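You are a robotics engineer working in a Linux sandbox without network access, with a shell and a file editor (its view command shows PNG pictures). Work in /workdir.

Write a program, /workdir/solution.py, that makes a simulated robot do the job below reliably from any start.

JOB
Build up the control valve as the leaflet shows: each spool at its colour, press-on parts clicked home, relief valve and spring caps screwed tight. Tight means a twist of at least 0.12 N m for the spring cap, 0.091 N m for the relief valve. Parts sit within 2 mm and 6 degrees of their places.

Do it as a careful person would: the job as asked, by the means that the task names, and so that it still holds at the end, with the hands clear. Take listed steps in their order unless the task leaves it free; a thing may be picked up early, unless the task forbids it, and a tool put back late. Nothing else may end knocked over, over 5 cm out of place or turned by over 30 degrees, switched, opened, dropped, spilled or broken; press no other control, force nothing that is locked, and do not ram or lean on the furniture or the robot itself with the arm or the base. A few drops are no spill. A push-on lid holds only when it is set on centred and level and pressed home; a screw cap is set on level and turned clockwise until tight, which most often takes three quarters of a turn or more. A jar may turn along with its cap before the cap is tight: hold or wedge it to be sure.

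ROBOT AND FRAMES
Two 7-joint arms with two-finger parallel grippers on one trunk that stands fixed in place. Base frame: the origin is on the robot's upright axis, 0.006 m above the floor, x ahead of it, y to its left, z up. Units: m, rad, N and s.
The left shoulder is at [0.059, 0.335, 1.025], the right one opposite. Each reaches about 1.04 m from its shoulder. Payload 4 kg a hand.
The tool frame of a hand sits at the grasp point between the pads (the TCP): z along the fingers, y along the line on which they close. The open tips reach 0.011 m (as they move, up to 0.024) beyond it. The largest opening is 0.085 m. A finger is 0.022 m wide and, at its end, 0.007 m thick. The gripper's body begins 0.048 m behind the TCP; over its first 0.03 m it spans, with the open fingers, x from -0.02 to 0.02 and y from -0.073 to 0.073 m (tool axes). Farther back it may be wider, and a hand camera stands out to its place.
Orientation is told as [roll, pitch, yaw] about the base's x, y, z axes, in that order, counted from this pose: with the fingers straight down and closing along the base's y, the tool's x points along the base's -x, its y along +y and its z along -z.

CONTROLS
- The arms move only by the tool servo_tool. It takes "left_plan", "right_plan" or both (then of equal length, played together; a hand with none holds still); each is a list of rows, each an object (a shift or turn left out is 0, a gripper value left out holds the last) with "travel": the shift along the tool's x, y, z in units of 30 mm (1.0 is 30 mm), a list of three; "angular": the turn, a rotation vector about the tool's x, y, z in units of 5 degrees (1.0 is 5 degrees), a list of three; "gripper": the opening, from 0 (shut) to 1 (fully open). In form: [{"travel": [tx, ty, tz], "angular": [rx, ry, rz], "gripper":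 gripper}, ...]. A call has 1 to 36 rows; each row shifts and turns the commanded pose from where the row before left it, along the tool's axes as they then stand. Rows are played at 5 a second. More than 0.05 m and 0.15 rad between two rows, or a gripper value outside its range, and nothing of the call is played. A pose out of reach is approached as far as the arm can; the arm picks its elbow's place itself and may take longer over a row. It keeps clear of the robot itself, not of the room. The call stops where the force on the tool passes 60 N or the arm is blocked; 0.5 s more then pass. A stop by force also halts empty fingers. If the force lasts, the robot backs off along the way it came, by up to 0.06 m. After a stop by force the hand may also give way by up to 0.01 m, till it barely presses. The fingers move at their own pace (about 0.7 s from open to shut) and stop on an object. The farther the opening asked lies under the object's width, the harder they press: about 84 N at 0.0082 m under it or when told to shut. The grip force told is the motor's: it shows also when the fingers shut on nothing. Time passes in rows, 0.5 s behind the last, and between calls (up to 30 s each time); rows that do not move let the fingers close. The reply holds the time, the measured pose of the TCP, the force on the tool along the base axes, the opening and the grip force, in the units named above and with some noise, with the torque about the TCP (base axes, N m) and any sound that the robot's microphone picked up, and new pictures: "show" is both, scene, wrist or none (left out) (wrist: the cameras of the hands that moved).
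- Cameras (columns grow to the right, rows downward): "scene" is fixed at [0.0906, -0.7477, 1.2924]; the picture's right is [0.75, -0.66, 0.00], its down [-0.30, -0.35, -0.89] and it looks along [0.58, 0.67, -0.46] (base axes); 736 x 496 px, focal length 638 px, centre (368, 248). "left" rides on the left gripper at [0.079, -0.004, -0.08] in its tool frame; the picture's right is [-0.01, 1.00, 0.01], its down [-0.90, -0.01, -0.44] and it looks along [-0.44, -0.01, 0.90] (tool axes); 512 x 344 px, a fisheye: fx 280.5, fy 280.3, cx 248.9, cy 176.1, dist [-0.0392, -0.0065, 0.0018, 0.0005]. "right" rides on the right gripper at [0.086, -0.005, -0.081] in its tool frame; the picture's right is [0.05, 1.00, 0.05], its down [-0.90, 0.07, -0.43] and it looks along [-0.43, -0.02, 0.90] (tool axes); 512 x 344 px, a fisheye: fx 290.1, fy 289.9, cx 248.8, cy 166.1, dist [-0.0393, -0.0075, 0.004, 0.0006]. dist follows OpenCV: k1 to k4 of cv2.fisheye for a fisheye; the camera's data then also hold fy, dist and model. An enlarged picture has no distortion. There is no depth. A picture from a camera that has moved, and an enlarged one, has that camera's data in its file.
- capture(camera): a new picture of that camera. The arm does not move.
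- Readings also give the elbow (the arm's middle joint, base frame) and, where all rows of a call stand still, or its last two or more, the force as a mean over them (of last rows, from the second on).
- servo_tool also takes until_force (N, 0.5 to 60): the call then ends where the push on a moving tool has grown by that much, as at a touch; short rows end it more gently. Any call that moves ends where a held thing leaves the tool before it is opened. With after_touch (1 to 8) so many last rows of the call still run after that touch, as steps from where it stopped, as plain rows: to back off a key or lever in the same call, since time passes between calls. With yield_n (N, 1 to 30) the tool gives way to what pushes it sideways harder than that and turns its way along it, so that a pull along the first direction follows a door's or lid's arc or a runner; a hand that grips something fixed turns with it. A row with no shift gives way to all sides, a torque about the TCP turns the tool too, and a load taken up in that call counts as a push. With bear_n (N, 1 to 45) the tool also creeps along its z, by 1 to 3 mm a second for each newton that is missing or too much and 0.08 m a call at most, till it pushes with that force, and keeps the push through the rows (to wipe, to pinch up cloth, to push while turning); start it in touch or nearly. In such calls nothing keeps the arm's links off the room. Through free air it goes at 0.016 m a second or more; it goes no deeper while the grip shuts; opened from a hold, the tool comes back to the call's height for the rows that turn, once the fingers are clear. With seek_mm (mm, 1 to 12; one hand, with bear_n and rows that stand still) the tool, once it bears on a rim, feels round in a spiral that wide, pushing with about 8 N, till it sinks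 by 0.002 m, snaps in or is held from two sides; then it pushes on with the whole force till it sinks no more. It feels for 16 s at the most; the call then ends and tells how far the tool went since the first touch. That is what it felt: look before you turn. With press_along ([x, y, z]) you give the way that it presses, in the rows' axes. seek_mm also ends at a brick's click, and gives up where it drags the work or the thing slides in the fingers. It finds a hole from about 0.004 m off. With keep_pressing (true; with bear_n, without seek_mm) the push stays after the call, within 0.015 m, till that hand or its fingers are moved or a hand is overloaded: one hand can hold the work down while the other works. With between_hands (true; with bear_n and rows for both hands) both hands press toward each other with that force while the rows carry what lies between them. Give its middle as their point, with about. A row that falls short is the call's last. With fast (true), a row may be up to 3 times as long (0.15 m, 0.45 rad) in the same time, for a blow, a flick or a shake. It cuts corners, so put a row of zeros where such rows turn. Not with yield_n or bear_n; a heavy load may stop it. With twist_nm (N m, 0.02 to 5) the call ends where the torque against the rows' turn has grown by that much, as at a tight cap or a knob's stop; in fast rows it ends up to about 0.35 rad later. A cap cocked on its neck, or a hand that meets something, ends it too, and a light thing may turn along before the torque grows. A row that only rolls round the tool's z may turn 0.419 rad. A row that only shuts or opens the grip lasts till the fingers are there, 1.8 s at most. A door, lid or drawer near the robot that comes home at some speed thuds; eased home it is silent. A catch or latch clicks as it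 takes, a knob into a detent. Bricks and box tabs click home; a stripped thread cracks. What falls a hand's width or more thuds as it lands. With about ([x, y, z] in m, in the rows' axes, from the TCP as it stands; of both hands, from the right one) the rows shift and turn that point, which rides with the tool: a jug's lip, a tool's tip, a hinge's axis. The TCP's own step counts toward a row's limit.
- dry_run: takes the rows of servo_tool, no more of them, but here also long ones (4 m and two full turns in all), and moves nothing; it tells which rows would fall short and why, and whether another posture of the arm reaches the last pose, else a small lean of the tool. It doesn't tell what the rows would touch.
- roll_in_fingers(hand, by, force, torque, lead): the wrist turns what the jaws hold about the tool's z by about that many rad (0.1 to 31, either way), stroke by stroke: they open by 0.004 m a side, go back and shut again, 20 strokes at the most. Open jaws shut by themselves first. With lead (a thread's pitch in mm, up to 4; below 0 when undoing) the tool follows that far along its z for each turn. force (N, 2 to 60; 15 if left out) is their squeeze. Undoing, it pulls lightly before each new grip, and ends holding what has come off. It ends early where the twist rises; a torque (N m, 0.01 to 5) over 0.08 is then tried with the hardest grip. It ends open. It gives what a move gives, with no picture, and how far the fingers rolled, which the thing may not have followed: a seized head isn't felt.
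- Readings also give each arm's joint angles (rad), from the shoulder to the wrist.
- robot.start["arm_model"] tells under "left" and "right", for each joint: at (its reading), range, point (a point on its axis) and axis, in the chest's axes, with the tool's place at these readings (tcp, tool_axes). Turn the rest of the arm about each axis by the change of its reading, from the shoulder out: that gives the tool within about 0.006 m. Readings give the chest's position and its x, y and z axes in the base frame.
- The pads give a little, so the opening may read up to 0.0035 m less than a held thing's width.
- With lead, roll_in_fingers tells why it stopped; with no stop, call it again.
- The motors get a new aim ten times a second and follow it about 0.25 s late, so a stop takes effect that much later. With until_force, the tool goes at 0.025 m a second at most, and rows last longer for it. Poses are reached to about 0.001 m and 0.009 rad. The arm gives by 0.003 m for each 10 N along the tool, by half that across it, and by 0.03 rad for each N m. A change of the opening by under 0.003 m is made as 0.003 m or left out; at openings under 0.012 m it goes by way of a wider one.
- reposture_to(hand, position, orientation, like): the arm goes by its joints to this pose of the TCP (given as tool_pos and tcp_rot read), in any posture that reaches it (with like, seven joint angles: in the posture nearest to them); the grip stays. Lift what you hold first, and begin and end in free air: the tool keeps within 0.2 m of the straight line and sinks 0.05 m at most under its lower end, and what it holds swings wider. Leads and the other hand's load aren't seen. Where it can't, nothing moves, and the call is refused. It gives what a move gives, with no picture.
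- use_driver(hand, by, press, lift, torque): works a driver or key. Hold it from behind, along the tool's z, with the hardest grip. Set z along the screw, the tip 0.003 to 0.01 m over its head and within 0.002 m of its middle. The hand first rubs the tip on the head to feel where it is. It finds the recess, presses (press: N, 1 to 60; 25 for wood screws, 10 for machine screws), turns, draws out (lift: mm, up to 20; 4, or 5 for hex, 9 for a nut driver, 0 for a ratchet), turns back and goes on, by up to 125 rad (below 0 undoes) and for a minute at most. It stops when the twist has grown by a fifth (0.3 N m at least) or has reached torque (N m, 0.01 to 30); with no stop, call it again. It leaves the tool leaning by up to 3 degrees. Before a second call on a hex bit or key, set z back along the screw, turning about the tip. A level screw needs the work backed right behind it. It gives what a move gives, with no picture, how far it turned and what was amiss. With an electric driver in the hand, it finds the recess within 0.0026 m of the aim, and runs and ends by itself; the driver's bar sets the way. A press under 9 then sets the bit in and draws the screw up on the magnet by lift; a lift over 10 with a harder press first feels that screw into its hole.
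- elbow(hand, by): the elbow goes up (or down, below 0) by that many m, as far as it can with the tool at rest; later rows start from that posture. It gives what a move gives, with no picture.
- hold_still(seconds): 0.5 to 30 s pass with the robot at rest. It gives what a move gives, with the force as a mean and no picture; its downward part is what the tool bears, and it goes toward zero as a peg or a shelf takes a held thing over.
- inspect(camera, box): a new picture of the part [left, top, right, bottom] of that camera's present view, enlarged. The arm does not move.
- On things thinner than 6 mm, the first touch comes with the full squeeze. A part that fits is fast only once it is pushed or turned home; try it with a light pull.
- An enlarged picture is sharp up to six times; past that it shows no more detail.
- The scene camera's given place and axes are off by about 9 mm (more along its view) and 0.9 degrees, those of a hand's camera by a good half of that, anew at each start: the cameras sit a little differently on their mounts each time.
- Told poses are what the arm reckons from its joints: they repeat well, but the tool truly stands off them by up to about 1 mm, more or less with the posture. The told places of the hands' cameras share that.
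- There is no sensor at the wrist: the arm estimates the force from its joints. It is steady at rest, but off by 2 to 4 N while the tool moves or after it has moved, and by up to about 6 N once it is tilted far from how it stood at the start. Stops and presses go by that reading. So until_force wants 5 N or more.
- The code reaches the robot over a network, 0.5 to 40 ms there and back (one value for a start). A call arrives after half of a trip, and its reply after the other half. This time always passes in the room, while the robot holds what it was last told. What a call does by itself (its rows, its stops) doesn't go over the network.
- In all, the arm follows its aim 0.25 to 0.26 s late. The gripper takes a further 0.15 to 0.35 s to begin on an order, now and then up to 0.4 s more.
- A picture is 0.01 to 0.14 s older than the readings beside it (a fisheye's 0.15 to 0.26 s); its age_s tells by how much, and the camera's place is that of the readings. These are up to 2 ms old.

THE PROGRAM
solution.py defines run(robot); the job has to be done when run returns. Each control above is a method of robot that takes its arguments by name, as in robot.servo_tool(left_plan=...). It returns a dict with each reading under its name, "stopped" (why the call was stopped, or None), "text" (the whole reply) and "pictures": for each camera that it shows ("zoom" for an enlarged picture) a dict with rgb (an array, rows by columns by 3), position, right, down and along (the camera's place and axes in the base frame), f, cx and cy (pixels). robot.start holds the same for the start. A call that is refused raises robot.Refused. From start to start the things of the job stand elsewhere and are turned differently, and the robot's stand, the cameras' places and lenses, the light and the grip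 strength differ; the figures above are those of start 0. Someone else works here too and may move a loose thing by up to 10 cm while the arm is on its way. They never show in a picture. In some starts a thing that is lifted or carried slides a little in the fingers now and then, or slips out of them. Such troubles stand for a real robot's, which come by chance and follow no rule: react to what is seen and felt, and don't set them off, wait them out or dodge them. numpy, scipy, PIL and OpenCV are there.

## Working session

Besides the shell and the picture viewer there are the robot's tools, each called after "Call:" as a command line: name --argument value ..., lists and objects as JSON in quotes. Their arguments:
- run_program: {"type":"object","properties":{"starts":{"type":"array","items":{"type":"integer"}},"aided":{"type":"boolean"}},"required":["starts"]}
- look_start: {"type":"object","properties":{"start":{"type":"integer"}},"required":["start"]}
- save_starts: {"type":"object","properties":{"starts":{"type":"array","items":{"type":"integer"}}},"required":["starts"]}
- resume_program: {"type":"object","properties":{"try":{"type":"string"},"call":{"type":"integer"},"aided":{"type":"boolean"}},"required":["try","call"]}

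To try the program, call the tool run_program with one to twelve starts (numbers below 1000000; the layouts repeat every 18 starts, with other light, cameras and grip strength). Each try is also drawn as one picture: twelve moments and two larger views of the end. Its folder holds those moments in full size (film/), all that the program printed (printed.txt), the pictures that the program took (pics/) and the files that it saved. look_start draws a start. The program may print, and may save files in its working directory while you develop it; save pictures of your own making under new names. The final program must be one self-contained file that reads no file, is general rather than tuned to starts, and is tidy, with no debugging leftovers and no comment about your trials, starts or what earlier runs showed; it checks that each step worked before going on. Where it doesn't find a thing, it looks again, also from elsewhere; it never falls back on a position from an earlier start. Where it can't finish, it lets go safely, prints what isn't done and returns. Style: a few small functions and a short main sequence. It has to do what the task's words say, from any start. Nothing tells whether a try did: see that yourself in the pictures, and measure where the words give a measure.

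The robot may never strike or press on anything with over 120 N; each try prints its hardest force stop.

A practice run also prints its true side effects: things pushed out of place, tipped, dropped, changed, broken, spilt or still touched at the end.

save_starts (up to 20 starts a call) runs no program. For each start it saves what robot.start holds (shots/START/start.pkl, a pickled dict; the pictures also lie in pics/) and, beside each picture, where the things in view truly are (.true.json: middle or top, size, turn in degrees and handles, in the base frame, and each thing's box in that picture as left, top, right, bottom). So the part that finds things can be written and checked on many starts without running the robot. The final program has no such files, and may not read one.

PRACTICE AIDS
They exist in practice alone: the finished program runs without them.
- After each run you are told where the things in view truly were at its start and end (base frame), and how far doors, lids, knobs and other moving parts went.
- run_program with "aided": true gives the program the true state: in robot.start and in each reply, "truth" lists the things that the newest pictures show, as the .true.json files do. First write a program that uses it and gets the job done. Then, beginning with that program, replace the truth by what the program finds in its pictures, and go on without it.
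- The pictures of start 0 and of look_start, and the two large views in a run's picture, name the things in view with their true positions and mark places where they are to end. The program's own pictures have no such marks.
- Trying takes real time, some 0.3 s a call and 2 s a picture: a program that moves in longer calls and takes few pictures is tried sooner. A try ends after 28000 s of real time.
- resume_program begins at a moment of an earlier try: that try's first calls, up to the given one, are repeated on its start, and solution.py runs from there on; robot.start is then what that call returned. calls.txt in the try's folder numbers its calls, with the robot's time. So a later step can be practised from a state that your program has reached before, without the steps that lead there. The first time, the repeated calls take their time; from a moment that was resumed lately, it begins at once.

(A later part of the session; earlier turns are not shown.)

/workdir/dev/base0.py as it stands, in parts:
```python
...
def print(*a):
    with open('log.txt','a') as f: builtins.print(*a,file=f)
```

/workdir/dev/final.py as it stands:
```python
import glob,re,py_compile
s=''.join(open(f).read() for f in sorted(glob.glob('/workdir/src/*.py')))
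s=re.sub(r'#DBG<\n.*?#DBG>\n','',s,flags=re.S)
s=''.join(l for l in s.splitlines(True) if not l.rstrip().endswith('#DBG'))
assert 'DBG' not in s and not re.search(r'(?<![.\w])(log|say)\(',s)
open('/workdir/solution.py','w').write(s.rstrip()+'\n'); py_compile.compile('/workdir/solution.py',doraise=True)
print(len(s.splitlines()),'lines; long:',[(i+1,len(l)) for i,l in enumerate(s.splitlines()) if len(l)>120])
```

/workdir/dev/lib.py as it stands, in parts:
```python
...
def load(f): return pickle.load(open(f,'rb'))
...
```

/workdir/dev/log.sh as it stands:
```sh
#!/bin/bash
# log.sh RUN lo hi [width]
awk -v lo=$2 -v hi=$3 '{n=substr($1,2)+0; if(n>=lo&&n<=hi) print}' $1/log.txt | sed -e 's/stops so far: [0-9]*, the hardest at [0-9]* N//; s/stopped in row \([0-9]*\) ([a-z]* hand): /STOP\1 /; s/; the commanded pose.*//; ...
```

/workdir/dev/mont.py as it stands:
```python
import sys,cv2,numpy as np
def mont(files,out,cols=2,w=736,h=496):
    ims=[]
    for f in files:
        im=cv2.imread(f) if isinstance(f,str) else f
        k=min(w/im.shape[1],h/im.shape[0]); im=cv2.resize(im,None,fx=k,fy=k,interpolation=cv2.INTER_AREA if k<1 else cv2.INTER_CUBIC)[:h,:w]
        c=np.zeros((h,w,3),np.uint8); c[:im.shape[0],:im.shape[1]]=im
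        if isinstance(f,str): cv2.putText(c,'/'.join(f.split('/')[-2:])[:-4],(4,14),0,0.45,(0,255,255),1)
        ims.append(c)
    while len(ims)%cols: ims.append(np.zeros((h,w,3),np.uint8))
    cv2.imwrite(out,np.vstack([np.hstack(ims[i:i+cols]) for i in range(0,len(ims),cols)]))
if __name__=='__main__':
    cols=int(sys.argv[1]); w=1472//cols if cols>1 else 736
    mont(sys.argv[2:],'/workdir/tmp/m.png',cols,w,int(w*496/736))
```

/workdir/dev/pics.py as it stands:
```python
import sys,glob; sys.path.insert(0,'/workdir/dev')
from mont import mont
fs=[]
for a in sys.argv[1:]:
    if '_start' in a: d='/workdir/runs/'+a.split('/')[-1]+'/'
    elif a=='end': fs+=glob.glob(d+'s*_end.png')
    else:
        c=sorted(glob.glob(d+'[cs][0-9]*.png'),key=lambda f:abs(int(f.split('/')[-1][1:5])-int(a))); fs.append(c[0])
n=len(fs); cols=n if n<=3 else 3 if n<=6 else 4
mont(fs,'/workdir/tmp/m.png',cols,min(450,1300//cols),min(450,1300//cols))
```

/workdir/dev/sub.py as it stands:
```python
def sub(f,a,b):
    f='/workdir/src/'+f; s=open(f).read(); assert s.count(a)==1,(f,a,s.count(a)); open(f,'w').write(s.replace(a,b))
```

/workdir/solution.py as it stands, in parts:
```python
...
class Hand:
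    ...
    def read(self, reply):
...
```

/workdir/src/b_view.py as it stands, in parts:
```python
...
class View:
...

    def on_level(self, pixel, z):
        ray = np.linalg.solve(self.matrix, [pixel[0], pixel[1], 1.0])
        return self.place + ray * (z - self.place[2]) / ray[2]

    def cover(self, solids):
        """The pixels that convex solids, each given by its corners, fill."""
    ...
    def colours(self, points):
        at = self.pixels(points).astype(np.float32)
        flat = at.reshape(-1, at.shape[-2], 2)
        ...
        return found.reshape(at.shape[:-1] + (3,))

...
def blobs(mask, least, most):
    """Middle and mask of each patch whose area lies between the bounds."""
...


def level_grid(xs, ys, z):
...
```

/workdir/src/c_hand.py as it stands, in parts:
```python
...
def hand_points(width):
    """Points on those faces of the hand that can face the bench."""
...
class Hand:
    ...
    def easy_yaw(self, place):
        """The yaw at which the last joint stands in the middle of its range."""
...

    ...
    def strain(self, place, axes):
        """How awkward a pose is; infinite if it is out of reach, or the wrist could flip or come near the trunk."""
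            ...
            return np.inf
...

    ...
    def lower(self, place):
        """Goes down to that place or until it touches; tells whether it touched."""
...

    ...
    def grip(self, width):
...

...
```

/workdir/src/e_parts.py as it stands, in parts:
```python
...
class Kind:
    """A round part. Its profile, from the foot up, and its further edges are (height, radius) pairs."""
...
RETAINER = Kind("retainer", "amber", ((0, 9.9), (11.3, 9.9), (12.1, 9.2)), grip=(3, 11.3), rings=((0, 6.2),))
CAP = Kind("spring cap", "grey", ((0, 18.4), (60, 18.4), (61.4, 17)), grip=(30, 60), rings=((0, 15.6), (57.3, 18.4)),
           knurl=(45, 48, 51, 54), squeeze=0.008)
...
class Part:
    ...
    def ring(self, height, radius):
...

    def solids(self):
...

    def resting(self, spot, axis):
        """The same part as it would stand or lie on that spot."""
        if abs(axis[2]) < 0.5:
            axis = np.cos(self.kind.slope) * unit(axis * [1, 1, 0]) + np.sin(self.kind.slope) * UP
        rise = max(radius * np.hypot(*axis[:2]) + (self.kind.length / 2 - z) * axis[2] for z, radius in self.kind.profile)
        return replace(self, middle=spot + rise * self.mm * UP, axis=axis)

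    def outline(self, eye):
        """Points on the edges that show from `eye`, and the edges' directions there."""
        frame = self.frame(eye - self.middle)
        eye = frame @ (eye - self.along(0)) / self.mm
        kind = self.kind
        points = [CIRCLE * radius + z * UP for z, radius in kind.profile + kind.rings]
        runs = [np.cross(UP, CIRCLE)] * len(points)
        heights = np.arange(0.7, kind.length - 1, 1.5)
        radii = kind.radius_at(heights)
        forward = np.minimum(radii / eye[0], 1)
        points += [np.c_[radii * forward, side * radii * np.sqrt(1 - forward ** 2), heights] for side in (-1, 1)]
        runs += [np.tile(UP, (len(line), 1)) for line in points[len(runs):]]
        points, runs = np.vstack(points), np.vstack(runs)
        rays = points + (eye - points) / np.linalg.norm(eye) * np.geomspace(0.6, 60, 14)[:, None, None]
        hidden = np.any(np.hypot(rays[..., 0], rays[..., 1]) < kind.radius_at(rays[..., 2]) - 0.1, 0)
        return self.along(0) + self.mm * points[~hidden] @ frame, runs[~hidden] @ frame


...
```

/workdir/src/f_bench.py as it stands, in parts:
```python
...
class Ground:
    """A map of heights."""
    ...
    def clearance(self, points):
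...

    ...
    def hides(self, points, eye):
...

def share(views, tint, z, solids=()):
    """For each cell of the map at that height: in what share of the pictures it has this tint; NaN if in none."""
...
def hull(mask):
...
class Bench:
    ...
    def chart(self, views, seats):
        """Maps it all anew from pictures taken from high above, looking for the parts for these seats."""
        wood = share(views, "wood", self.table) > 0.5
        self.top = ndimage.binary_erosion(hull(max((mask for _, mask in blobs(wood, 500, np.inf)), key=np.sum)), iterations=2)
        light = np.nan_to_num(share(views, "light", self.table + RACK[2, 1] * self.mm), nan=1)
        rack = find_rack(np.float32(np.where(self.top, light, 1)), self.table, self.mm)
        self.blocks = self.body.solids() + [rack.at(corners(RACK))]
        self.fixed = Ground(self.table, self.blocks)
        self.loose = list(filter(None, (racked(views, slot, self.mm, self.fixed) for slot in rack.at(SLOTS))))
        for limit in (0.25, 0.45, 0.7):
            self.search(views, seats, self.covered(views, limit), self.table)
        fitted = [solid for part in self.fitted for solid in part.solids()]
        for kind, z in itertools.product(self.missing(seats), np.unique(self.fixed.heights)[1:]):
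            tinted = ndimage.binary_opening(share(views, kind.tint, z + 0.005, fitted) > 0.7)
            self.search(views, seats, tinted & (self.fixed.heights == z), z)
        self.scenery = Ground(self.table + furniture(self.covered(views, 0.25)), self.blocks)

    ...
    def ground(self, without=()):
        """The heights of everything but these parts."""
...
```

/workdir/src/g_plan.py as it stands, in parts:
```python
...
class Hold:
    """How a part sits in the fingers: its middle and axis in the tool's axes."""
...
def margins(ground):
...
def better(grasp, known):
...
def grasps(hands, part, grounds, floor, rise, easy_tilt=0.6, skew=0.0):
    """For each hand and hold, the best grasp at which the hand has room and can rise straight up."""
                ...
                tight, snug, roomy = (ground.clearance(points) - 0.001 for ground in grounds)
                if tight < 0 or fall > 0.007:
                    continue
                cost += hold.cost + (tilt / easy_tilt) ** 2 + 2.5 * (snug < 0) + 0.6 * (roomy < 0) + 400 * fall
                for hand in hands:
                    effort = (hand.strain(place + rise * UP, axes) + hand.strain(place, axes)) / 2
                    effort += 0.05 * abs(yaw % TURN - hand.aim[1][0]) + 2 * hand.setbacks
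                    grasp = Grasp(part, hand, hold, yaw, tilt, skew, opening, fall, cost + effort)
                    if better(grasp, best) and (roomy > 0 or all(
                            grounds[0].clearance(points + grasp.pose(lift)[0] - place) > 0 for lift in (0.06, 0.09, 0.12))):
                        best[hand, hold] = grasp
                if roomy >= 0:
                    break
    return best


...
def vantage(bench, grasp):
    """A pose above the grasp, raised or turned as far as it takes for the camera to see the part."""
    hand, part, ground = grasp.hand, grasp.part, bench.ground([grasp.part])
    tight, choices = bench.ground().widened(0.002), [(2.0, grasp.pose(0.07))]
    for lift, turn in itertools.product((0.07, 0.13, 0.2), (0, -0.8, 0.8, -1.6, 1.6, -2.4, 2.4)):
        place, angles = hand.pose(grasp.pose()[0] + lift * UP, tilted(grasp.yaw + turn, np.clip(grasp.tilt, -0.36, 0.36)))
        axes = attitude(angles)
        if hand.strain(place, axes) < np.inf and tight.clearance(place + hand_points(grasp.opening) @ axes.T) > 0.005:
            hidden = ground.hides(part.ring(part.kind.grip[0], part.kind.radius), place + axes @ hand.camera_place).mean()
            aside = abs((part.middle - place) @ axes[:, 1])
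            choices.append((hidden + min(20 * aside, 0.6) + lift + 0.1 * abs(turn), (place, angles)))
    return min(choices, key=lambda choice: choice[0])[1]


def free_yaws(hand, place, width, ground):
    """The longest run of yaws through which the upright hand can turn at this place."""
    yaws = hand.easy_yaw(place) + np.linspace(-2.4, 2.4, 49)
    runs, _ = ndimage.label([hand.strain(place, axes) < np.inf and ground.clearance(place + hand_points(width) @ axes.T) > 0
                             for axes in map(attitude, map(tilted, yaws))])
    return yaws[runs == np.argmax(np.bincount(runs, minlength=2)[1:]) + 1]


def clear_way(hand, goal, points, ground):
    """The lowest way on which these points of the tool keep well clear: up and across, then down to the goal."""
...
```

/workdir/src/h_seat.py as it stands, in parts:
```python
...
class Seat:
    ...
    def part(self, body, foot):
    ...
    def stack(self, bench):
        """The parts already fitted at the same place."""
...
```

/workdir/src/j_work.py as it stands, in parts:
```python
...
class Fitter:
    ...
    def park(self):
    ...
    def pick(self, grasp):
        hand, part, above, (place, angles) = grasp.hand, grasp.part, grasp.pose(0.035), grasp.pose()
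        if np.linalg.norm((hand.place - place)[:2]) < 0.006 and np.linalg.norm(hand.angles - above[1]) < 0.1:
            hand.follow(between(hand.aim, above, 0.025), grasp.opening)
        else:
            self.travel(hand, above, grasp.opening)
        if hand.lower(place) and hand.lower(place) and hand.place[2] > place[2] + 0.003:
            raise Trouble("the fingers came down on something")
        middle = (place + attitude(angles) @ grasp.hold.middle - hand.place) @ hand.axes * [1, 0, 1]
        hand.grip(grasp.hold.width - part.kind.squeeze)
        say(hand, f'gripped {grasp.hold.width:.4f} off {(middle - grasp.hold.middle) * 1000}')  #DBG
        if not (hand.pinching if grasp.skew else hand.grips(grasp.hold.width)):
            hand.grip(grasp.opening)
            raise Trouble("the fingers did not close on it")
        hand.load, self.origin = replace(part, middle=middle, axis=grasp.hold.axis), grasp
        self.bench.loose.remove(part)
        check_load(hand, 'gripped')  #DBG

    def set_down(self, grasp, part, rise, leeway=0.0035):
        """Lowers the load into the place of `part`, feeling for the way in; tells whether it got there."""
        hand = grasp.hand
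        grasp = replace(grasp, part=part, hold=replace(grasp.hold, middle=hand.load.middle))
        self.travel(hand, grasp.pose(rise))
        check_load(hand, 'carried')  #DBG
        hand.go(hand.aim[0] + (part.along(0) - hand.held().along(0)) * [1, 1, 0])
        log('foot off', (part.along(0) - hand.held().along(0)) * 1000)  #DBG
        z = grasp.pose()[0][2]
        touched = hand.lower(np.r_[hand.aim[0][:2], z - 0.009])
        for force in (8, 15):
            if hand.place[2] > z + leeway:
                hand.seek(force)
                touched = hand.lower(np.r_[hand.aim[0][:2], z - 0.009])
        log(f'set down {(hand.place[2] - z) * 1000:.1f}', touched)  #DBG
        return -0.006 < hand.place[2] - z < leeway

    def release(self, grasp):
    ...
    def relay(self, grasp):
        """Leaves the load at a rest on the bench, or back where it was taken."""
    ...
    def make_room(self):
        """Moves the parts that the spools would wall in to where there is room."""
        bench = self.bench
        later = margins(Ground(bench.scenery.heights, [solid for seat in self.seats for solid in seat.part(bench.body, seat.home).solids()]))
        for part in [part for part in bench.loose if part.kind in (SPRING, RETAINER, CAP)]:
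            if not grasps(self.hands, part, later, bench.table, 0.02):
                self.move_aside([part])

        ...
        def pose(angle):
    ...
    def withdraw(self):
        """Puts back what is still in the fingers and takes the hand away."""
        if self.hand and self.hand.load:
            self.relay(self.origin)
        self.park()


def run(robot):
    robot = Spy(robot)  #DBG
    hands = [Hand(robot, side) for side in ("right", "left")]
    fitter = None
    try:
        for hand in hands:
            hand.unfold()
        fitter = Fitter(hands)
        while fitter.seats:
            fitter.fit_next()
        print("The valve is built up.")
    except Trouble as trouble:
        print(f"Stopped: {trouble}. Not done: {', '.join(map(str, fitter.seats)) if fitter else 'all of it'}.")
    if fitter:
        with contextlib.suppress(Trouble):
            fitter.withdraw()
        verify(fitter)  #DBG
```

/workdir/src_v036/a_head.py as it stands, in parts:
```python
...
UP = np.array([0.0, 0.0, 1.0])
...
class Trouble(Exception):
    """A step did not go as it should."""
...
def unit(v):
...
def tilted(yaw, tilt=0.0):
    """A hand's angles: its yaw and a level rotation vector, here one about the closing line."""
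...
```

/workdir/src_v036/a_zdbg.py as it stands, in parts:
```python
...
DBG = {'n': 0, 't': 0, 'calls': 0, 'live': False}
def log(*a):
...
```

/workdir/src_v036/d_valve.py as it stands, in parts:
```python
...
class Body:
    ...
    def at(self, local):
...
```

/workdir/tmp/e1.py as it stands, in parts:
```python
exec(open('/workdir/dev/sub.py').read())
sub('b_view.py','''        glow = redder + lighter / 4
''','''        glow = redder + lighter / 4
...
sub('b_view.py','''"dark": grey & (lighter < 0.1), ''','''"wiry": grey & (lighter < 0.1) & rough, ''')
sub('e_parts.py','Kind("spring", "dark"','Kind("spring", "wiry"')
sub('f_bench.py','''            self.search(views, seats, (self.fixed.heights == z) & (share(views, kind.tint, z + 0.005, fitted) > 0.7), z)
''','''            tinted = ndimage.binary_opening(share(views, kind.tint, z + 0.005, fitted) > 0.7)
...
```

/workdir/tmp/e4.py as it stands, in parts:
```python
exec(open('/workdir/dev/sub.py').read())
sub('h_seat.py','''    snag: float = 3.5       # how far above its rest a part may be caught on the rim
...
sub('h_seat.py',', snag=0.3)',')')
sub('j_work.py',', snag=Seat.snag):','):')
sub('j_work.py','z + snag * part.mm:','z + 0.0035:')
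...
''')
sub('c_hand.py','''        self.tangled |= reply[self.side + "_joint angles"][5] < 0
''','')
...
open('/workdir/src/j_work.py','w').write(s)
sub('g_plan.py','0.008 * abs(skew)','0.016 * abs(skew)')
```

```bash
cd /workdir && dev/log.sh runs/041_start56 54 62 260 | grep -v identify; dev/log.sh runs/041_start101 88 109 200 | grep -v elbow; grep -n "TROUBLE" runs/039_start101/log.txt | head
```

```text
#54 129s rack [0.6467 1.6406 0.562 0.346 ]
#54 129s slot 0.26 0.47 [-0.0014 -0.0039] [-0.0006 0.0018]
#54 129s slot red 0.42 0.3 [0.0001 0.0015] [0.0028 -0.003 ]
#54 129s slot yellow 0.44 0.31 [0.0006 0.0021] [0.0055 0.001 ]
#54 129s slot blue 0.45 0.29 [0.001 0.0024] [0.0031 0.002 ]
#54 129s BENCH [2, 1, 1, 3, 3, 3, 3, 3] [('spring cap', array([0.9, -0.3, 0. ])), ('spring cap', array([0., -1., 0.])), ('spring cap', array([-0.4, 0.9, 0. ]))]
#54 129s MOVE seal right cost 0.3 lean 0 hc 0.0 | [0.557 -0.1 0.738] ax [0. 0. 1.] yaw 3.40 tilt 0 c 0.1 fall 0 open 16 | [0.627 -0.004 0.853] ax [0. 0. 1.] yaw 4.71 tilt 0 c 0.2 fall 0 open 16
#55 146s [follow miss 3.2] r p=[0.5544 -0.0984 0.8313] a=[3.405 0.003 -0.003] F=[-0.1 -1. 0.4] Tz=-0.06 w=0.0405 gf=0.0
#55 146s elbow -0.008 right [0.482, 0.766, 0.082, 1.442, -0.073, 0.934, -0.117]
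#57 147s seen [0.75 -0.5 0. ] [0. 0. 1.] ('spool seal', [0.557, -0.1, 0.738], [0.732, 0.743], 0, 126.0)
#57 147s MOVE seal right cost 0.3 lean 0 hc 0.0 | [0.557 -0.1 0.738] ax [0. 0. 1.] yaw 3.40 tilt 0 c 0.1 fall 0 open 16 | [0.627 -0.004 0.853] ax [0. 0. 1.] yaw 3.40 tilt 0 c 0.2 fall 0 open 16
#59 152s [lower 0.7605] r p=[0.557 -0.1004 0.7603] a=[3.405 -0.004 0.006] F=[-0.8 -0.2 3.8] Tz=0.2 w=0.0405 gf=0.2
#60 154s [gripped 0.0243 off [0.5599 -0. -0.1689]] r p=[0.557 -0.1003 0.7603] a=[3.405 -0.004 0.006] F=[-0.8 -0.2 3.8] Tz=0.2 w=0.0204 gf=0.1
#61 155s TROUBLE seal the fingers did not close on it
#62 159s elbow 0.007 right [-0.756, 0.237, -0.019, 1.557, 0.0, 1.347, 2.283]
#88 192s foot off [0.3367 0.2575 -8.1002]
#89 194s [lower 0.8711] r p=[0.621 -0.0943 0.877 ] a=[4.714 -0.002 -0. ] F=[-0.2 2.8 0.8] Tz=0.08 w=0.0248 gf=29.0 STOP4 force
#89 194s set down -3.1 True
#90 194s down in hand [5.0007 -0.366 -0.01 ] 0.27 w 0.0248 ('spool seal', [0.621, -0.094, 0.855], [0.845, 0.865], 17, 159.0) [0.621 -0.0937 0.8545]
#92 195s released ('spool seal', [0.621, -0.094, 0.854], [0.844, 0.864], 20, 161.0)
#95 200s [HEARD] heard: snap right ['right_plan', 'until_force']
#95 200s [lower 0.8736] r p=[0.6212 -0.0943 0.8846] a=[4.714 0. -0. ] F=[-0.3 -0.6 0.8] Tz=0.13 w=0.0 gf=55.9 heard: snap STOP5 force
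#96 201s felt 5.0 clicked True
#99 207s [lower 0.8791] r p=[0.6215 -0.0941 0.8798] a=[5.936 -0.004 -0.001] F=[0.7 -1.3 2.3] Tz=0.26 w=0.0389 gf=0.0
#101 209s [pinch] r p=[0.6215 -0.094 0.8799] a=[5.936 -0.004 -0.001] F=[0.7 -1.3 2.3] Tz=0.25 w=0.0207 gf=0.1
#104 214s [pinch] r p=[0.6216 -0.0944 0.8802] a=[4.37 0.004 0.001] F=[0.7 1.2 0.1] Tz=-0.02 w=0.0212 gf=0.2
#108 220s [lower 0.8736] r p=[0.6211 -0.0947 0.8798] a=[4.37 0.004 0.001] F=[1.2 1. 0.7] Tz=0.18 w=0.0 gf=80.2 STOP5 force
#109 221s felt 0.2 clicked True
#109 221s ===== seal
#109 221s MOVE seal right cost 0.4 lean 0 hc 0.0 | [0.573 -0.298 0.739] ax [0. 0. 1.] yaw 1.83 tilt 0 c 0.2 fall 0 open 16 | [0.614 -0.033 0.858] ax [0. 0. 1.] yaw 4.45 tilt 0 c 0.1 fall 0 open 16
148:#191 414s TROUBLE tamper cap the right arm was stopped on its way
258:#322 669s TROUBLE seal it is not home
309:#382 788s TROUBLE seal it is not home
358:#442 908s TROUBLE seal it is not home
399:#502 1028s TROUBLE seal it is not home
448:#562 1145s TROUBLE seal it is not home
494:#622 1264s TROUBLE seal it is not home
538:#682 1384s TROUBLE seal it is not home
589:#743 1506s TROUBLE seal it is not home
```

```bash
cd /workdir && python3 - <<'E'
import re,glob,collections,numpy as np
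D=collections.defaultdict(list)
for f in sorted(glob.glob('/workdir/runs/03[5-9]*/log.txt')+glob.glob('/workdir/runs/041*/log.txt')):
    k=None
    for l in open(f):
        if 'MOVE' in l: k=l.split('MOVE ')[1].split(' cost')[0].rsplit(' ',1)[0]
        if '[gripped' in l:
            D[k].append((float(l.split('gf=')[1].split()[0]), 1000*(float(l.split('gripped ')[1].split()[0])-float(l.split(' w=')[1].split()[0])),f.split('/')[3],l.split()[0]))
for k,v in D.items():
    print(k,len(v),np.percentile([a[0] for a in v],[0,5,25,50,75,100]).round(1),np.percentile([a[1] for a in v],[0,5,50,95,100]).round(1),[(a[0],round(a[1],1),a[2],a[3]) for a in sorted(v)[:4]])
E
dev/log.sh runs/039_start101 170 192 260 | grep -v identify
```

```text
port plug 87 [12.8 14.5 16.2 18.3 21.5 31.9] [-3.1 -0.2  0.2  0.4  0.9] [(12.8, 0.4, '039_start60', '#94'), (13.6, 0.9, '039_start104', '#95'), (14.1, 0.1, '039_start60', '#133'), (14.4, 0.2, '035_start75', '#63')]
relief valve 33 [15.  16.3 21.2 32.4 46.4 56.4] [-2.1 -2.  -0.8  1.7  1.8] [(15.0, 1.7, '039_start60', '#184'), (16.1, 1.6, '038_start104', '#144'), (16.4, 1.7, '039_start104', '#163'), (17.7, 1.4, '037_start102', '#102')]
tamper cap 48 [ 0.   0.1 18.  21.9 27.2 83.7] [-7.6 -7.4  0.2  3.6  4.3] [(0.0, 2.9, '039_start104', '#215'), (0.0, 4.3, '038_start104', '#198'), (0.1, 3.5, '036_start56', '#197'), (0.1, 3.7, '038_start108', '#289')]
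seal 113 [ 0.   1.7  2.7  3.3  4.3 29.2] [0.1 2.9 3.7 5.3 5.8] [(0.0, 3.9, '037_start106', '#244'), (0.1, 3.9, '041_start56', '#60'), (1.5, 3.4, '036_start60', '#286'), (1.7, 1.2, '037_start111', '#177')]
spool 72 [26.6 31.1 42.4 51.7 62.4 84.9] [-0.4 -0.3  0.   0.2  0.3] [(26.6, 0.1, '036_start55', '#279'), (27.4, 0.1, '036_start55', '#305'), (27.9, 0.1, '036_start55', '#292'), (29.1, -0.2, '035_start72', '#338')]
spring 70 [13.8 15.5 18.1 20.  24.8 42.3] [-0.7 -0.6 -0.2  0.9  1.1] [(13.8, 0.5, '036_start60', '#398'), (14.1, 0.5, '039_start60', '#421'), (15.2, 1.1, '036_start58', '#370'), (15.5, 0.2, '036_start56', '#374')]
retainer 76 [ 0.  15.6 18.2 20.2 22.9 39.1] [-0.3 -0.2  0.1  0.6  3.2] [(0.0, 3.0, '039_start60', '#506'), (0.1, 3.2, '037_start109', '#341'), (12.9, 1.3, '037_start103', '#501'), (14.9, 0.3, '036_start60', '#453')]
spring cap 116 [ 0.1 28.7 42.6 55.8 63.3 88.6] [-0.4 -0.4  0.1  0.8  8. ] [(0.1, 8.0, '035_start75', '#599'), (21.6, 0.8, '036_start55', '#689'), (24.6, 0.0, '036_start55', '#676'), (25.0, -0.4, '036_start55', '#606')]
#172 372s wring 0.02 went 0.016 twist 0.13 idle -0.11
#173 373s wring 0.05 went 0.042 twist 0.06 idle -0.11
#174 374s wring 0.08 went 0.061 twist 0.46 idle -0.11
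#175 375s TIGHT after 19.3
#176 378s elbow 0.139 left [0.916, 1.056, 1.229, 0.963, -0.965, 1.609, -1.775]
#177 380s [RAISED 0.057 [0.3461 -0.0613 0.54 ] [0.698, 0.878, 0.494, 0.942, -0.38, 1.396, -2.042]] l p=[0.6078 0.0285 0.9253] a=[4.887 -0.001 -0. ] F=[-0.2 0.5 2. ] Tz=-0.1 w=0.0 gf=65.1 left hand out of reach, approached as far as the arm can: row 1
#179 383s [lower 0.8957] l p=[0.6071 0.0285 0.901 ] a=[4.887 0. -0. ] F=[-0.1 0.2 1.6] Tz=-0.12 w=0.0 gf=65.9 STOP5 force
#180 384s felt -0.7 clicked True
#180 384s ===== tamper cap
#180 384s MOVE tamper cap right cost 0.9 lean -5 hc 0.0 | [0.712 -0.15 0.744] ax [0. 0. 1.] yaw 3.67 tilt -5 c 0.5 fall 0 open 16 | [0.608 0.028 0.872] ax [0. 0. 1.] yaw 5.24 tilt -5 c 0.4 fall 0 open 16
#181 390s elbow -0.037 left [-1.042, 0.258, -0.393, 1.548, 0.094, 1.358, 2.18]
#183 397s elbow -0.010 right [0.319, 1.185, 0.251, 0.382, -0.204, 1.667, 0.297]
#185 398s seen [0.125 0.625 0. ] [0. 0. 1.] ('tamper cap', [0.712, -0.149, 0.744], [0.734, 0.755], 0, 47.0)
#185 398s MOVE tamper cap right cost 0.9 lean -5 hc 0.0 | [0.712 -0.15 0.744] ax [0. 0. 1.] yaw 3.67 tilt -5 c 0.4 fall 0 open 16 | [0.608 0.028 0.872] ax [0. 0. 1.] yaw 2.09 tilt -5 c 0.4 fall 0 open 16
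#187 403s [lower 0.7652] r p=[0.7143 -0.1499 0.765 ] a=[3.663 -0.047 0.073] F=[1.3 -0.6 -0.1] Tz=0.04 w=0.0347 gf=0.0
#188 404s [gripped 0.0189 off [-0.3528 -0. -0.1281]] r p=[0.7143 -0.1499 0.765 ] a=[3.663 -0.047 0.073] F=[1.4 -0.5 -0.1] Tz=0.04 w=0.0189 gf=24.9
#189 404s gripped in hand [0.17 -0.046 -0.015] 0.37 w 0.0189 ('tamper cap', [0.713, -0.151, 0.744], [0.734, 0.755], 0, 46.0) [0.7127 -0.1509 0.7444]
#191 414s [follow miss 190.9] r p=[0.5393 -0.2613 0.9045] a=[7.517 -0.169 -0.183] F=[1.6 -0.2 1.4] Tz=-0.11 w=0.0189 gf=25.6 right hand out of reach, approached as far as the arm can: row 2 (row 2: joint 7 at its end (1 is at the shoulder); short by 0.005 m an
#191 414s TROUBLE tamper cap the right arm was stopped on its way
#192 421s elbow 0.044 right [0.194, 1.292, -1.216, 0.23, 1.173, 1.852, 0.108]
```

```bash
cd /workdir && for a in "039_start104 215" "038_start104 198" "036_start56 197" "038_start108 289" "037_start106 244" "039_start60 506" "037_start109 341"; do set -- $a; echo "## $a"; dev/log.sh runs/$1 $(($2-4)) $(($2+2)) 170 | egrep "seen|MOVE|gripped|TROUBLE"; dev/log.sh runs/$1 $(($2+3)) $(($2+30)) 100 | egrep "MOVE" | head -1; done; python3 dev/pics.py 039_start104 212 038_start104 195 036_start56 194 038_start108 286 037_start106 241 041_start56 57
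```

```text
## 039_start104 215
#212 535s seen [0. -0.75 0. ] [0. 0. 1.] ('tamper cap', [0.438, -0.443, 0.743], [0.734, 0.753], 0, -29.0)
#212 535s MOVE tamper cap right cost 0.2 lean 0 hc 0.0 | [0.439 -0.442 0.743] ax [0. 0. 1.] yaw 3.93 tilt 0 c 0.1 fall 0 open 16 | [0.579 -0.078 0.858] ax [0. 0. 1.] yaw 
#215 541s [gripped 0.0170 off [0.7664 0. -0.6274]] r p=[0.4385 -0.4429 0.7631] a=[3.922 -0.001 0.004] F=[1.9 -0.6 0.2] Tz=-0.02 w=0.0141 gf=0.0
#216 542s TROUBLE tamper cap the fingers did not close on it
#236 587s MOVE tamper cap right cost 0.2 lean 0 hc 0.0 | [0.513 -0.439 0.743] ax [0. 0. 1.] yaw 2.62
## 038_start104 198
#195 480s seen [0.875 -0.375 0. ] [0. 0. 1.] ('tamper cap', [0.438, -0.443, 0.743], [0.734, 0.753], 0, -29.0)
#195 480s MOVE tamper cap right cost 0.2 lean 0 hc 0.0 | [0.439 -0.442 0.743] ax [0. 0. 1.] yaw 3.93 tilt 0 c 0.1 fall 0 open 16 | [0.579 -0.078 0.858] ax [0. 0. 1.] yaw 
#198 486s [gripped 0.0170 off [-0.2581 0. -0.2598]] r p=[0.4392 -0.4422 0.7636] a=[3.93 0.004 -0.001] F=[1.9 0. -0.7] Tz=0.01 w=0.0127 gf=0.0 
#199 487s TROUBLE tamper cap the fingers did not close on it
#219 532s MOVE tamper cap right cost 0.3 lean 0 hc 0.0 | [0.392 -0.488 0.743] ax [0. 0. 1.] yaw 3.93
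## 036_start56 197
#194 470s seen [0.875 -0.125 0. ] [0. 0. 1.] ('tamper cap', [0.667, 0.304, 0.743], [0.732, 0.753], 0, -178.0)
#194 470s MOVE tamper cap left cost 0.1 lean 0 hc 0.0 | [0.667 0.304 0.743] ax [0. 0. 1.] yaw 3.67 tilt 0 c 0.1 fall 0 open 16 | [0.585 0.17 0.867] ax [0. 0. 1.] yaw 3.67
#197 476s [gripped 0.0183 off [0.5882 0. -0.6383]] l p=[0.6661 0.3038 0.7623] a=[3.668 0.001 0.003] F=[-0.3 0.3 1.1] Tz=0.0 w=0.0148 gf=0.1
#198 477s TROUBLE tamper cap the fingers did not close on it
#218 524s MOVE tamper cap left cost 0.3 lean -5 hc 0.0 | [0.629 0.351 0.743] ax [0. 0. 1.] yaw 2.88 
## 038_start108 289
#285 744s seen [0. -0.625 0. ] [-0.2702 0.9628 0. ] ('tamper cap', [0.546, -0.247, 0.742], [0.731, 0.754], 90, 16.0)
#289 751s [gripped 0.0165 off [0.083 0. -0.3447]] r p=[0.5447 -0.239 0.7602] a=[1.096 -0.001 -0.002] F=[0. -1.9 1.9] Tz=0.1 w=0.0128 gf=0.1
#290 752s TROUBLE tamper cap the fingers did not close on it
## 037_start106 244
#241 541s seen [1.5 -0.125 0. ] [0. 0. 1.] None
#241 541s MOVE seal right cost 1.1 lean -5 hc 0.0 | [0.686 -0.215 0.746] ax [0. 0. 1.] yaw 3.14 tilt -5 c 0.8 fall 0 open 16 | [0.635 -0.082 0.854] ax [0. 0. 1.] yaw 2.36
#244 548s [gripped 0.0227 off [-0.3448 0. -0.2585]] r p=[0.6877 -0.2146 0.7695] a=[3.138 0.002 0.089] F=[0. -1.2 -0.6] Tz=0.24 w=0.0188 gf=0.0
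#245 549s TROUBLE seal the fingers did not close on it
## 039_start60 506
#503 1169s seen [1.25 0.375 0. ] [0. 0. 1.] ('spring retainer', [0.847, 0.116, 0.738], [0.732, 0.743], 0, -68.0)
#503 1169s MOVE retainer left cost 1.8 lean 20 hc 0.0 | [0.847 0.117 0.737] ax [0. 0. 1.] yaw 2.88 tilt 20 c 0.8 fall 0 open 16 | [0.647 -0.056 0.88 ] ax [0. 0. 1.] yaw 2
#506 1175s [gripped 0.0190 off [-0.437 0. 0.5898]] l p=[0.8406 0.1183 0.7613] a=[2.878 -0.089 -0.337] F=[-1.6 -1.4 -1.1] Tz=0.22 w=0.016 gf=0.0
#507 1176s TROUBLE retainer the fingers did not close on it
#527 1224s MOVE retainer left cost 0.9 lean 10 hc 0.0 | [0.769 0.133 0.737] ax [0. 0. 1.] yaw 2.62 t
## 037_start109 341
#338 735s seen [-0.5 0. 0. ] [0. 0. 1.] None
#338 735s MOVE retainer right cost 0.6 lean 0 hc 0.0 | [0.544 -0.125 0.749] ax [0. 0. 1.] yaw 6.02 tilt 0 c 0.3 fall 0 open 16 | [0.652 -0.085 0.894] ax [0. 0. 1.] yaw 4.
#341 742s [gripped 0.0193 off [0.1434 0. 0.3407]] r p=[0.544 -0.1259 0.7702] a=[6.018 -0.002 -0.001] F=[0.7 0.7 1.3] Tz=0.38 w=0.0161 gf=0.1
#342 743s TROUBLE retainer the fingers did not close on it
#362 790s MOVE retainer right cost 0.3 lean 0 hc 0.0 | [0.509 -0.035 0.749] ax [0. 0. 1.] yaw 4.71 t
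```

View /workdir/tmp/m.png

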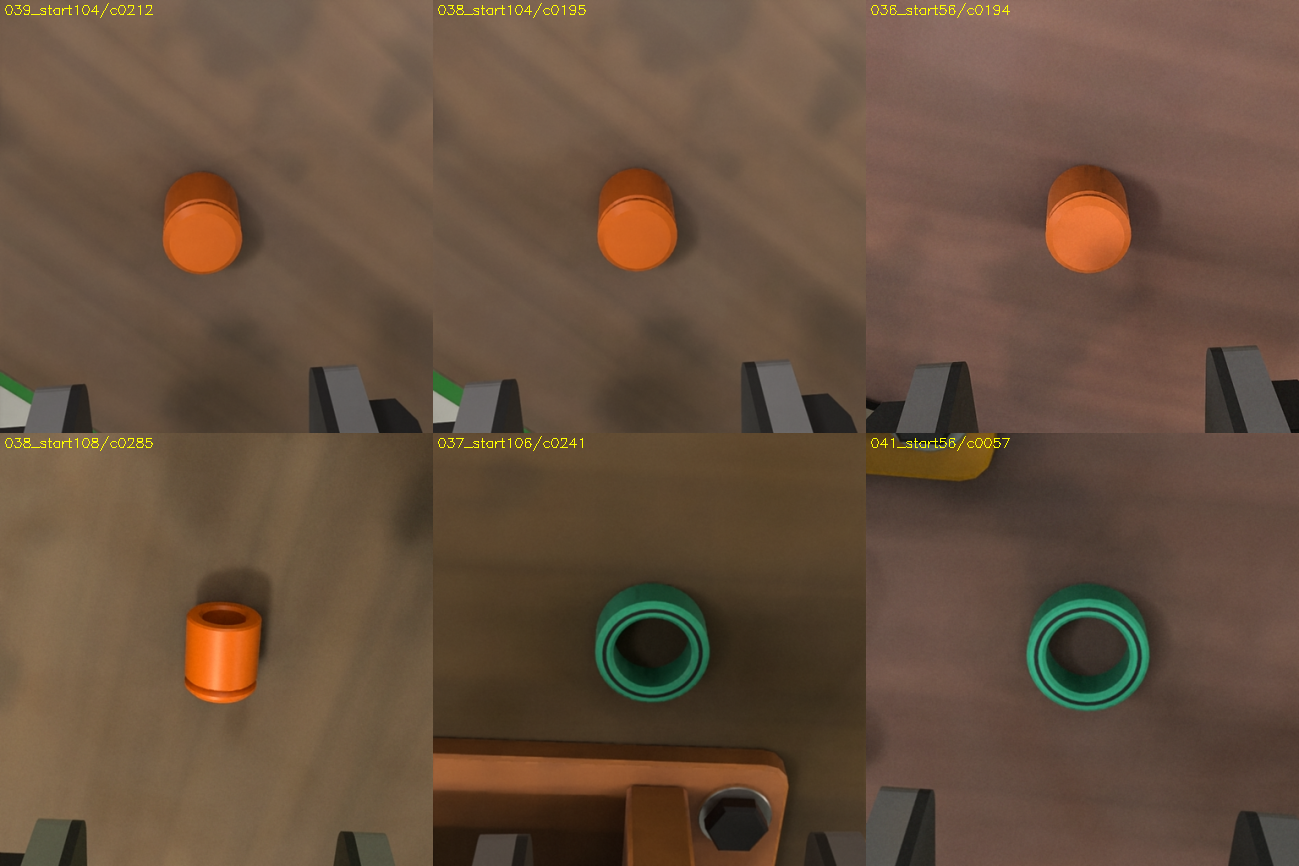

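```bash
cd /workdir && cp -r src src_v041 && python3 dev/final.py && awk 'length>120 {print FILENAME":"FNR": "$0}' solution.py && python3 - <<'E'
import ast,collections,re
s=open('/workdir/solution.py').read(); t=ast.parse(s)
words=collections.Counter(re.findall(r'\w+',re.sub(r'""".*?"""|#.*?\n','',s,flags=re.S)))
for n in ast.walk(t):
    if isinstance(n,(ast.FunctionDef,ast.ClassDef)) and words[n.name]<2: print('unused def',n.name)
    if isinstance(n,ast.Name) and isinstance(n.ctx,ast.Store) and words[n.id]<2: print('unused name',n.id,n.lineno)
    if isinstance(n,ast.Attribute) and isinstance(n.ctx,ast.Store) and words[n.attr]<2: print('unused attr',n.attr,n.lineno)
    if isinstance(n,ast.FunctionDef):
        st={x.id for x in ast.walk(n) if isinstance(x,ast.Name) and isinstance(x.ctx,ast.Store)}|{a.arg for a in n.args.args}
        ld={x.id for x in ast.walk(n) if isinstance(x,ast.Name) and isinstance(x.ctx,ast.Load)}
        if st-ld-{'_'}: print(n.name,st-ld)
        if n.end_lineno-n.lineno>24: print('long',n.name,n.end_lineno-n.lineno)
E
```

```text
1488 lines; long: [(282, 121), (508, 121), (581, 124), (587, 123), (621, 122), (823, 126), (946, 123), (989, 124), (1018, 129), (1039, 122), (1042, 122), (1051, 124), (1206, 128), (1291, 141), (1316, 124)]
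solution.py:282:         """The arm's stretch, the wrist's least bend with the elbow anywhere, and its bend and spin with the elbow up."""
solution.py:508:     paint = np.median(view.colours(body.at(level_grid(np.arange(-6, 19, 2), np.arange(-20, 21, 2), 0) + middle)), (0, 1))
solution.py:581: RELIEF = Kind("relief valve", "grey", ((0, 7), (22, 7), (22, 9), (33.6, 9), (33.6, 13.4), (47.6, 13.4), (47.6, 5), (64, 5)),
solution.py:587: SPRING = Kind("spring", "wiry", ((0, 8.5), (1, 9), (24.8, 9), (25.8, 8.5)), grip=(10, 24.8), rings=((0, 6.9), (25.8, 6.9)))
solution.py:621:         rise = max(radius * np.hypot(*axis[:2]) + (self.kind.length / 2 - z) * axis[2] for z, radius in self.kind.profile)
solution.py:823:         self.top = ndimage.binary_erosion(hull(max((mask for _, mask in blobs(wood, 500, np.inf)), key=np.sum)), iterations=2)
solution.py:946:             found += [Hold(middle + [x, 0, 0], axis, lean, 2 * radius, 2 + 100 * abs(x)) for x in np.arange(-3, 4) * 0.002]
solution.py:989:                             grounds[0].clearance(points + grasp.pose(lift)[0] - place) > 0 for lift in (0.06, 0.09, 0.12))):
solution.py:1018:     leaves = grasps(hands, seat.part(bench.body, seat.rest), margins(bench.ground(seat.stack(bench))), 0, seat.rise(bench), 0.35)
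solution.py:1039:         place, angles = hand.pose(grasp.pose()[0] + lift * UP, tilted(grasp.yaw + turn, np.clip(grasp.tilt, -0.36, 0.36)))
solution.py:1042:             hidden = ground.hides(part.ring(part.kind.grip[0], part.kind.radius), place + axes @ hand.camera_place).mean()
solution.py:1051:     runs, _ = ndimage.label([hand.strain(place, axes) < np.inf and ground.clearance(place + hand_points(width) @ axes.T) > 0
solution.py:1206:         across, down = clear_way(hand, goal, np.vstack(points + (hand.load.solids() if hand.load else [])), self.bench.ground())
solution.py:1291:         later = margins(Ground(bench.scenery.heights, [solid for seat in self.seats for solid in seat.part(bench.body, seat.home).solids()]))
solution.py:1316:         """Brings an upright hand's fingertips `lift` above that height on the body; returns the place and the free yaws."""
long find_landmark 25
long grasps 30
unused def on_level
unused name KINDS 591
unused def __str__
set_down {'touched'}
release {'self'}
long screw 31
```

```bash
cd /workdir && grep -n "on_level" -r dev/*.py tmp/t5*.py | head -3; python3 - <<'E'
exec(open('/workdir/dev/sub.py').read())
sub('b_view.py','''    def on_level(self, pixel, z):
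        ray = np.linalg.solve(self.matrix, [pixel[0], pixel[1], 1.0])
        return self.place + ray * (z - self.place[2]) / ray[2]

''','')
sub('e_parts.py','SPRING, RETAINER, CAP\n','SPRING, RETAINER, CAP  #DBG\n')
sub('c_hand.py','''"""The arm's stretch, the wrist's least bend with the elbow anywhere, and its bend and spin with the elbow up."""''','''"""The arm's stretch, the wrist's least bend at any elbow place, and its bend and spin with the elbow up."""''')
sub('d_valve.py','''    paint = np.median(view.colours(body.at(level_grid(np.arange(-6, 19, 2), np.arange(-20, 21, 2), 0) + middle)), (0, 1))
''','''    around = middle + level_grid(np.arange(-6, 19, 2), np.arange(-20, 21, 2), 0)
    paint = np.median(view.colours(body.at(around)), (0, 1))
''')
sub('e_parts.py','''RELIEF = Kind("relief valve", "grey", ((0, 7), (22, 7), (22, 9), (33.6, 9), (33.6, 13.4), (47.6, 13.4), (47.6, 5), (64, 5)),
''','''RELIEF = Kind("relief valve", "grey",
              ((0, 7), (22, 7), (22, 9), (33.6, 9), (33.6, 13.4), (47.6, 13.4), (47.6, 5), (64, 5)),
''')
sub('e_parts.py','''(25.8, 8.5)), grip=(10, 24.8), rings=''','''(25.8, 8.5)), grip=(10, 24.8),
              rings=''')
sub('e_parts.py','''        if abs(axis[2]) < 0.5:
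            axis = np.cos(self.kind.slope) * unit(axis * [1, 1, 0]) + np.sin(self.kind.slope) * UP
        rise = max(radius * np.hypot(*axis[:2]) + (self.kind.length / 2 - z) * axis[2] for z, radius in self.kind.profile)
''','''        kind = self.kind
        if abs(axis[2]) < 0.5:
            axis = np.cos(kind.slope) * unit(axis * [1, 1, 0]) + np.sin(kind.slope) * UP
        rise = max(radius * np.hypot(*axis[:2]) + (kind.length / 2 - z) * axis[2] for z, radius in kind.profile)
''')
sub('f_bench.py','''        wood = share(views, "wood", self.table) > 0.5
        self.top = ndimage.binary_erosion(hull(max((mask for _, mask in blobs(wood, 500, np.inf)), key=np.sum)), iterations=2)
''','''        wood = [mask for _, mask in blobs(share(views, "wood", self.table) > 0.5, 500, np.inf)]
        if not wood:
            raise Trouble("the bench top does not show")
        self.top = ndimage.binary_erosion(hull(max(wood, key=np.sum)), iterations=2)
''')
sub('g_plan.py','''            found += [Hold(middle + [x, 0, 0], axis, lean, 2 * radius, 2 + 100 * abs(x)) for x in np.arange(-3, 4) * 0.002]
''','''            found += [Hold(middle + [x, 0, 0], axis, lean, 2 * radius, 2 + 100 * abs(x))
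                      for x in np.arange(-3, 4) * 0.002]
''')
sub('g_plan.py','''                    if better(grasp, best) and (roomy > 0 or all(
                            grounds[0].clearance(points + grasp.pose(lift)[0] - place) > 0 for lift in (0.06, 0.09, 0.12))):
''','''                    lifted = (points + grasp.pose(lift)[0] - place for lift in (0.06, 0.09, 0.12))
                    if better(grasp, best) and (roomy > 0 or min(map(grounds[0].clearance, lifted)) > 0):
''')
sub('g_plan.py','''    leaves = grasps(hands, seat.part(bench.body, seat.rest), margins(bench.ground(seat.stack(bench))), 0, seat.rise(bench), 0.35)
''','''    grounds = margins(bench.ground(seat.stack(bench)))
    leaves = grasps(hands, seat.part(bench.body, seat.rest), grounds, 0, seat.rise(bench), easy_tilt=0.35)
''')
sub('g_plan.py','''    for lift, turn in itertools.product((0.07, 0.13, 0.2), (0, -0.8, 0.8, -1.6, 1.6, -2.4, 2.4)):
        place, angles = hand.pose(grasp.pose()[0] + lift * UP, tilted(grasp.yaw + turn, np.clip(grasp.tilt, -0.36, 0.36)))
''','''    ring, tilt = part.ring(part.kind.grip[0], part.kind.radius), np.clip(grasp.tilt, -0.36, 0.36)
    for lift, turn in itertools.product((0.07, 0.13, 0.2), (0, -0.8, 0.8, -1.6, 1.6, -2.4, 2.4)):
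        place, angles = hand.pose(grasp.pose()[0] + lift * UP, tilted(grasp.yaw + turn, tilt))
''')
sub('g_plan.py','ground.hides(part.ring(part.kind.grip[0], part.kind.radius), place','ground.hides(ring, place')
sub('g_plan.py','''    yaws = hand.easy_yaw(place) + np.linspace(-2.4, 2.4, 49)
    runs, _ = ndimage.label([hand.strain(place, axes) < np.inf and ground.clearance(place + hand_points(width) @ axes.T) > 0
''','''    yaws, points = hand.easy_yaw(place) + np.linspace(-2.4, 2.4, 49), hand_points(width)
    runs, _ = ndimage.label([hand.strain(place, axes) < np.inf and ground.clearance(place + points @ axes.T) > 0
''')
sub('j_work.py','''        across, down = clear_way(hand, goal, np.vstack(points + (hand.load.solids() if hand.load else [])), self.bench.ground())
''','''        points += hand.load.solids() if hand.load else []
        across, down = clear_way(hand, goal, np.vstack(points), self.bench.ground())
''')
sub('j_work.py','''        later = margins(Ground(bench.scenery.heights, [solid for seat in self.seats for solid in seat.part(bench.body, seat.home).solids()]))
''','''        to_come = [solid for seat in self.seats for solid in seat.part(bench.body, seat.home).solids()]
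        later = margins(Ground(bench.scenery.heights, to_come))
''')
sub('j_work.py','''"""Brings an upright hand's fingertips `lift` above that height on the body; returns the place and the free yaws."""''','''"""Brings an upright hand's fingertips `lift` above that height; returns its place there and the free yaws."""''')
sub('j_work.py','''        touched = hand.lower(np.r_[hand.aim[0][:2], z - 0.009])
        for''','''        hand.lower(np.r_[hand.aim[0][:2], z - 0.009])
        for''')
sub('j_work.py','''                touched = hand.lower(''','''                hand.lower(''')
sub('j_work.py',''':.1f}', touched)''',''':.1f}', hand.stopped)''')
sub('j_work.py','''            self.relay(self.origin)
        self.park()
''','''            self.relay(self.origin)
        self.park()

    def finish(self):
        """Gets the hands clear; what cannot be put back is set down below the hand."""
        for last in (False, False, True):
            with contextlib.suppress(Trouble):
                if last and self.hand.load:
                    self.hand.lower(np.r_[self.hand.place[:2], self.bench.table])
                    self.release(self.origin)
                return self.withdraw()
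''')
sub('j_work.py','''        with contextlib.suppress(Trouble):
            fitter.withdraw()
''','''        fitter.finish()
''')
E
python3 dev/final.py; dev/build.sh
```

```text
1502 lines; long: []
```

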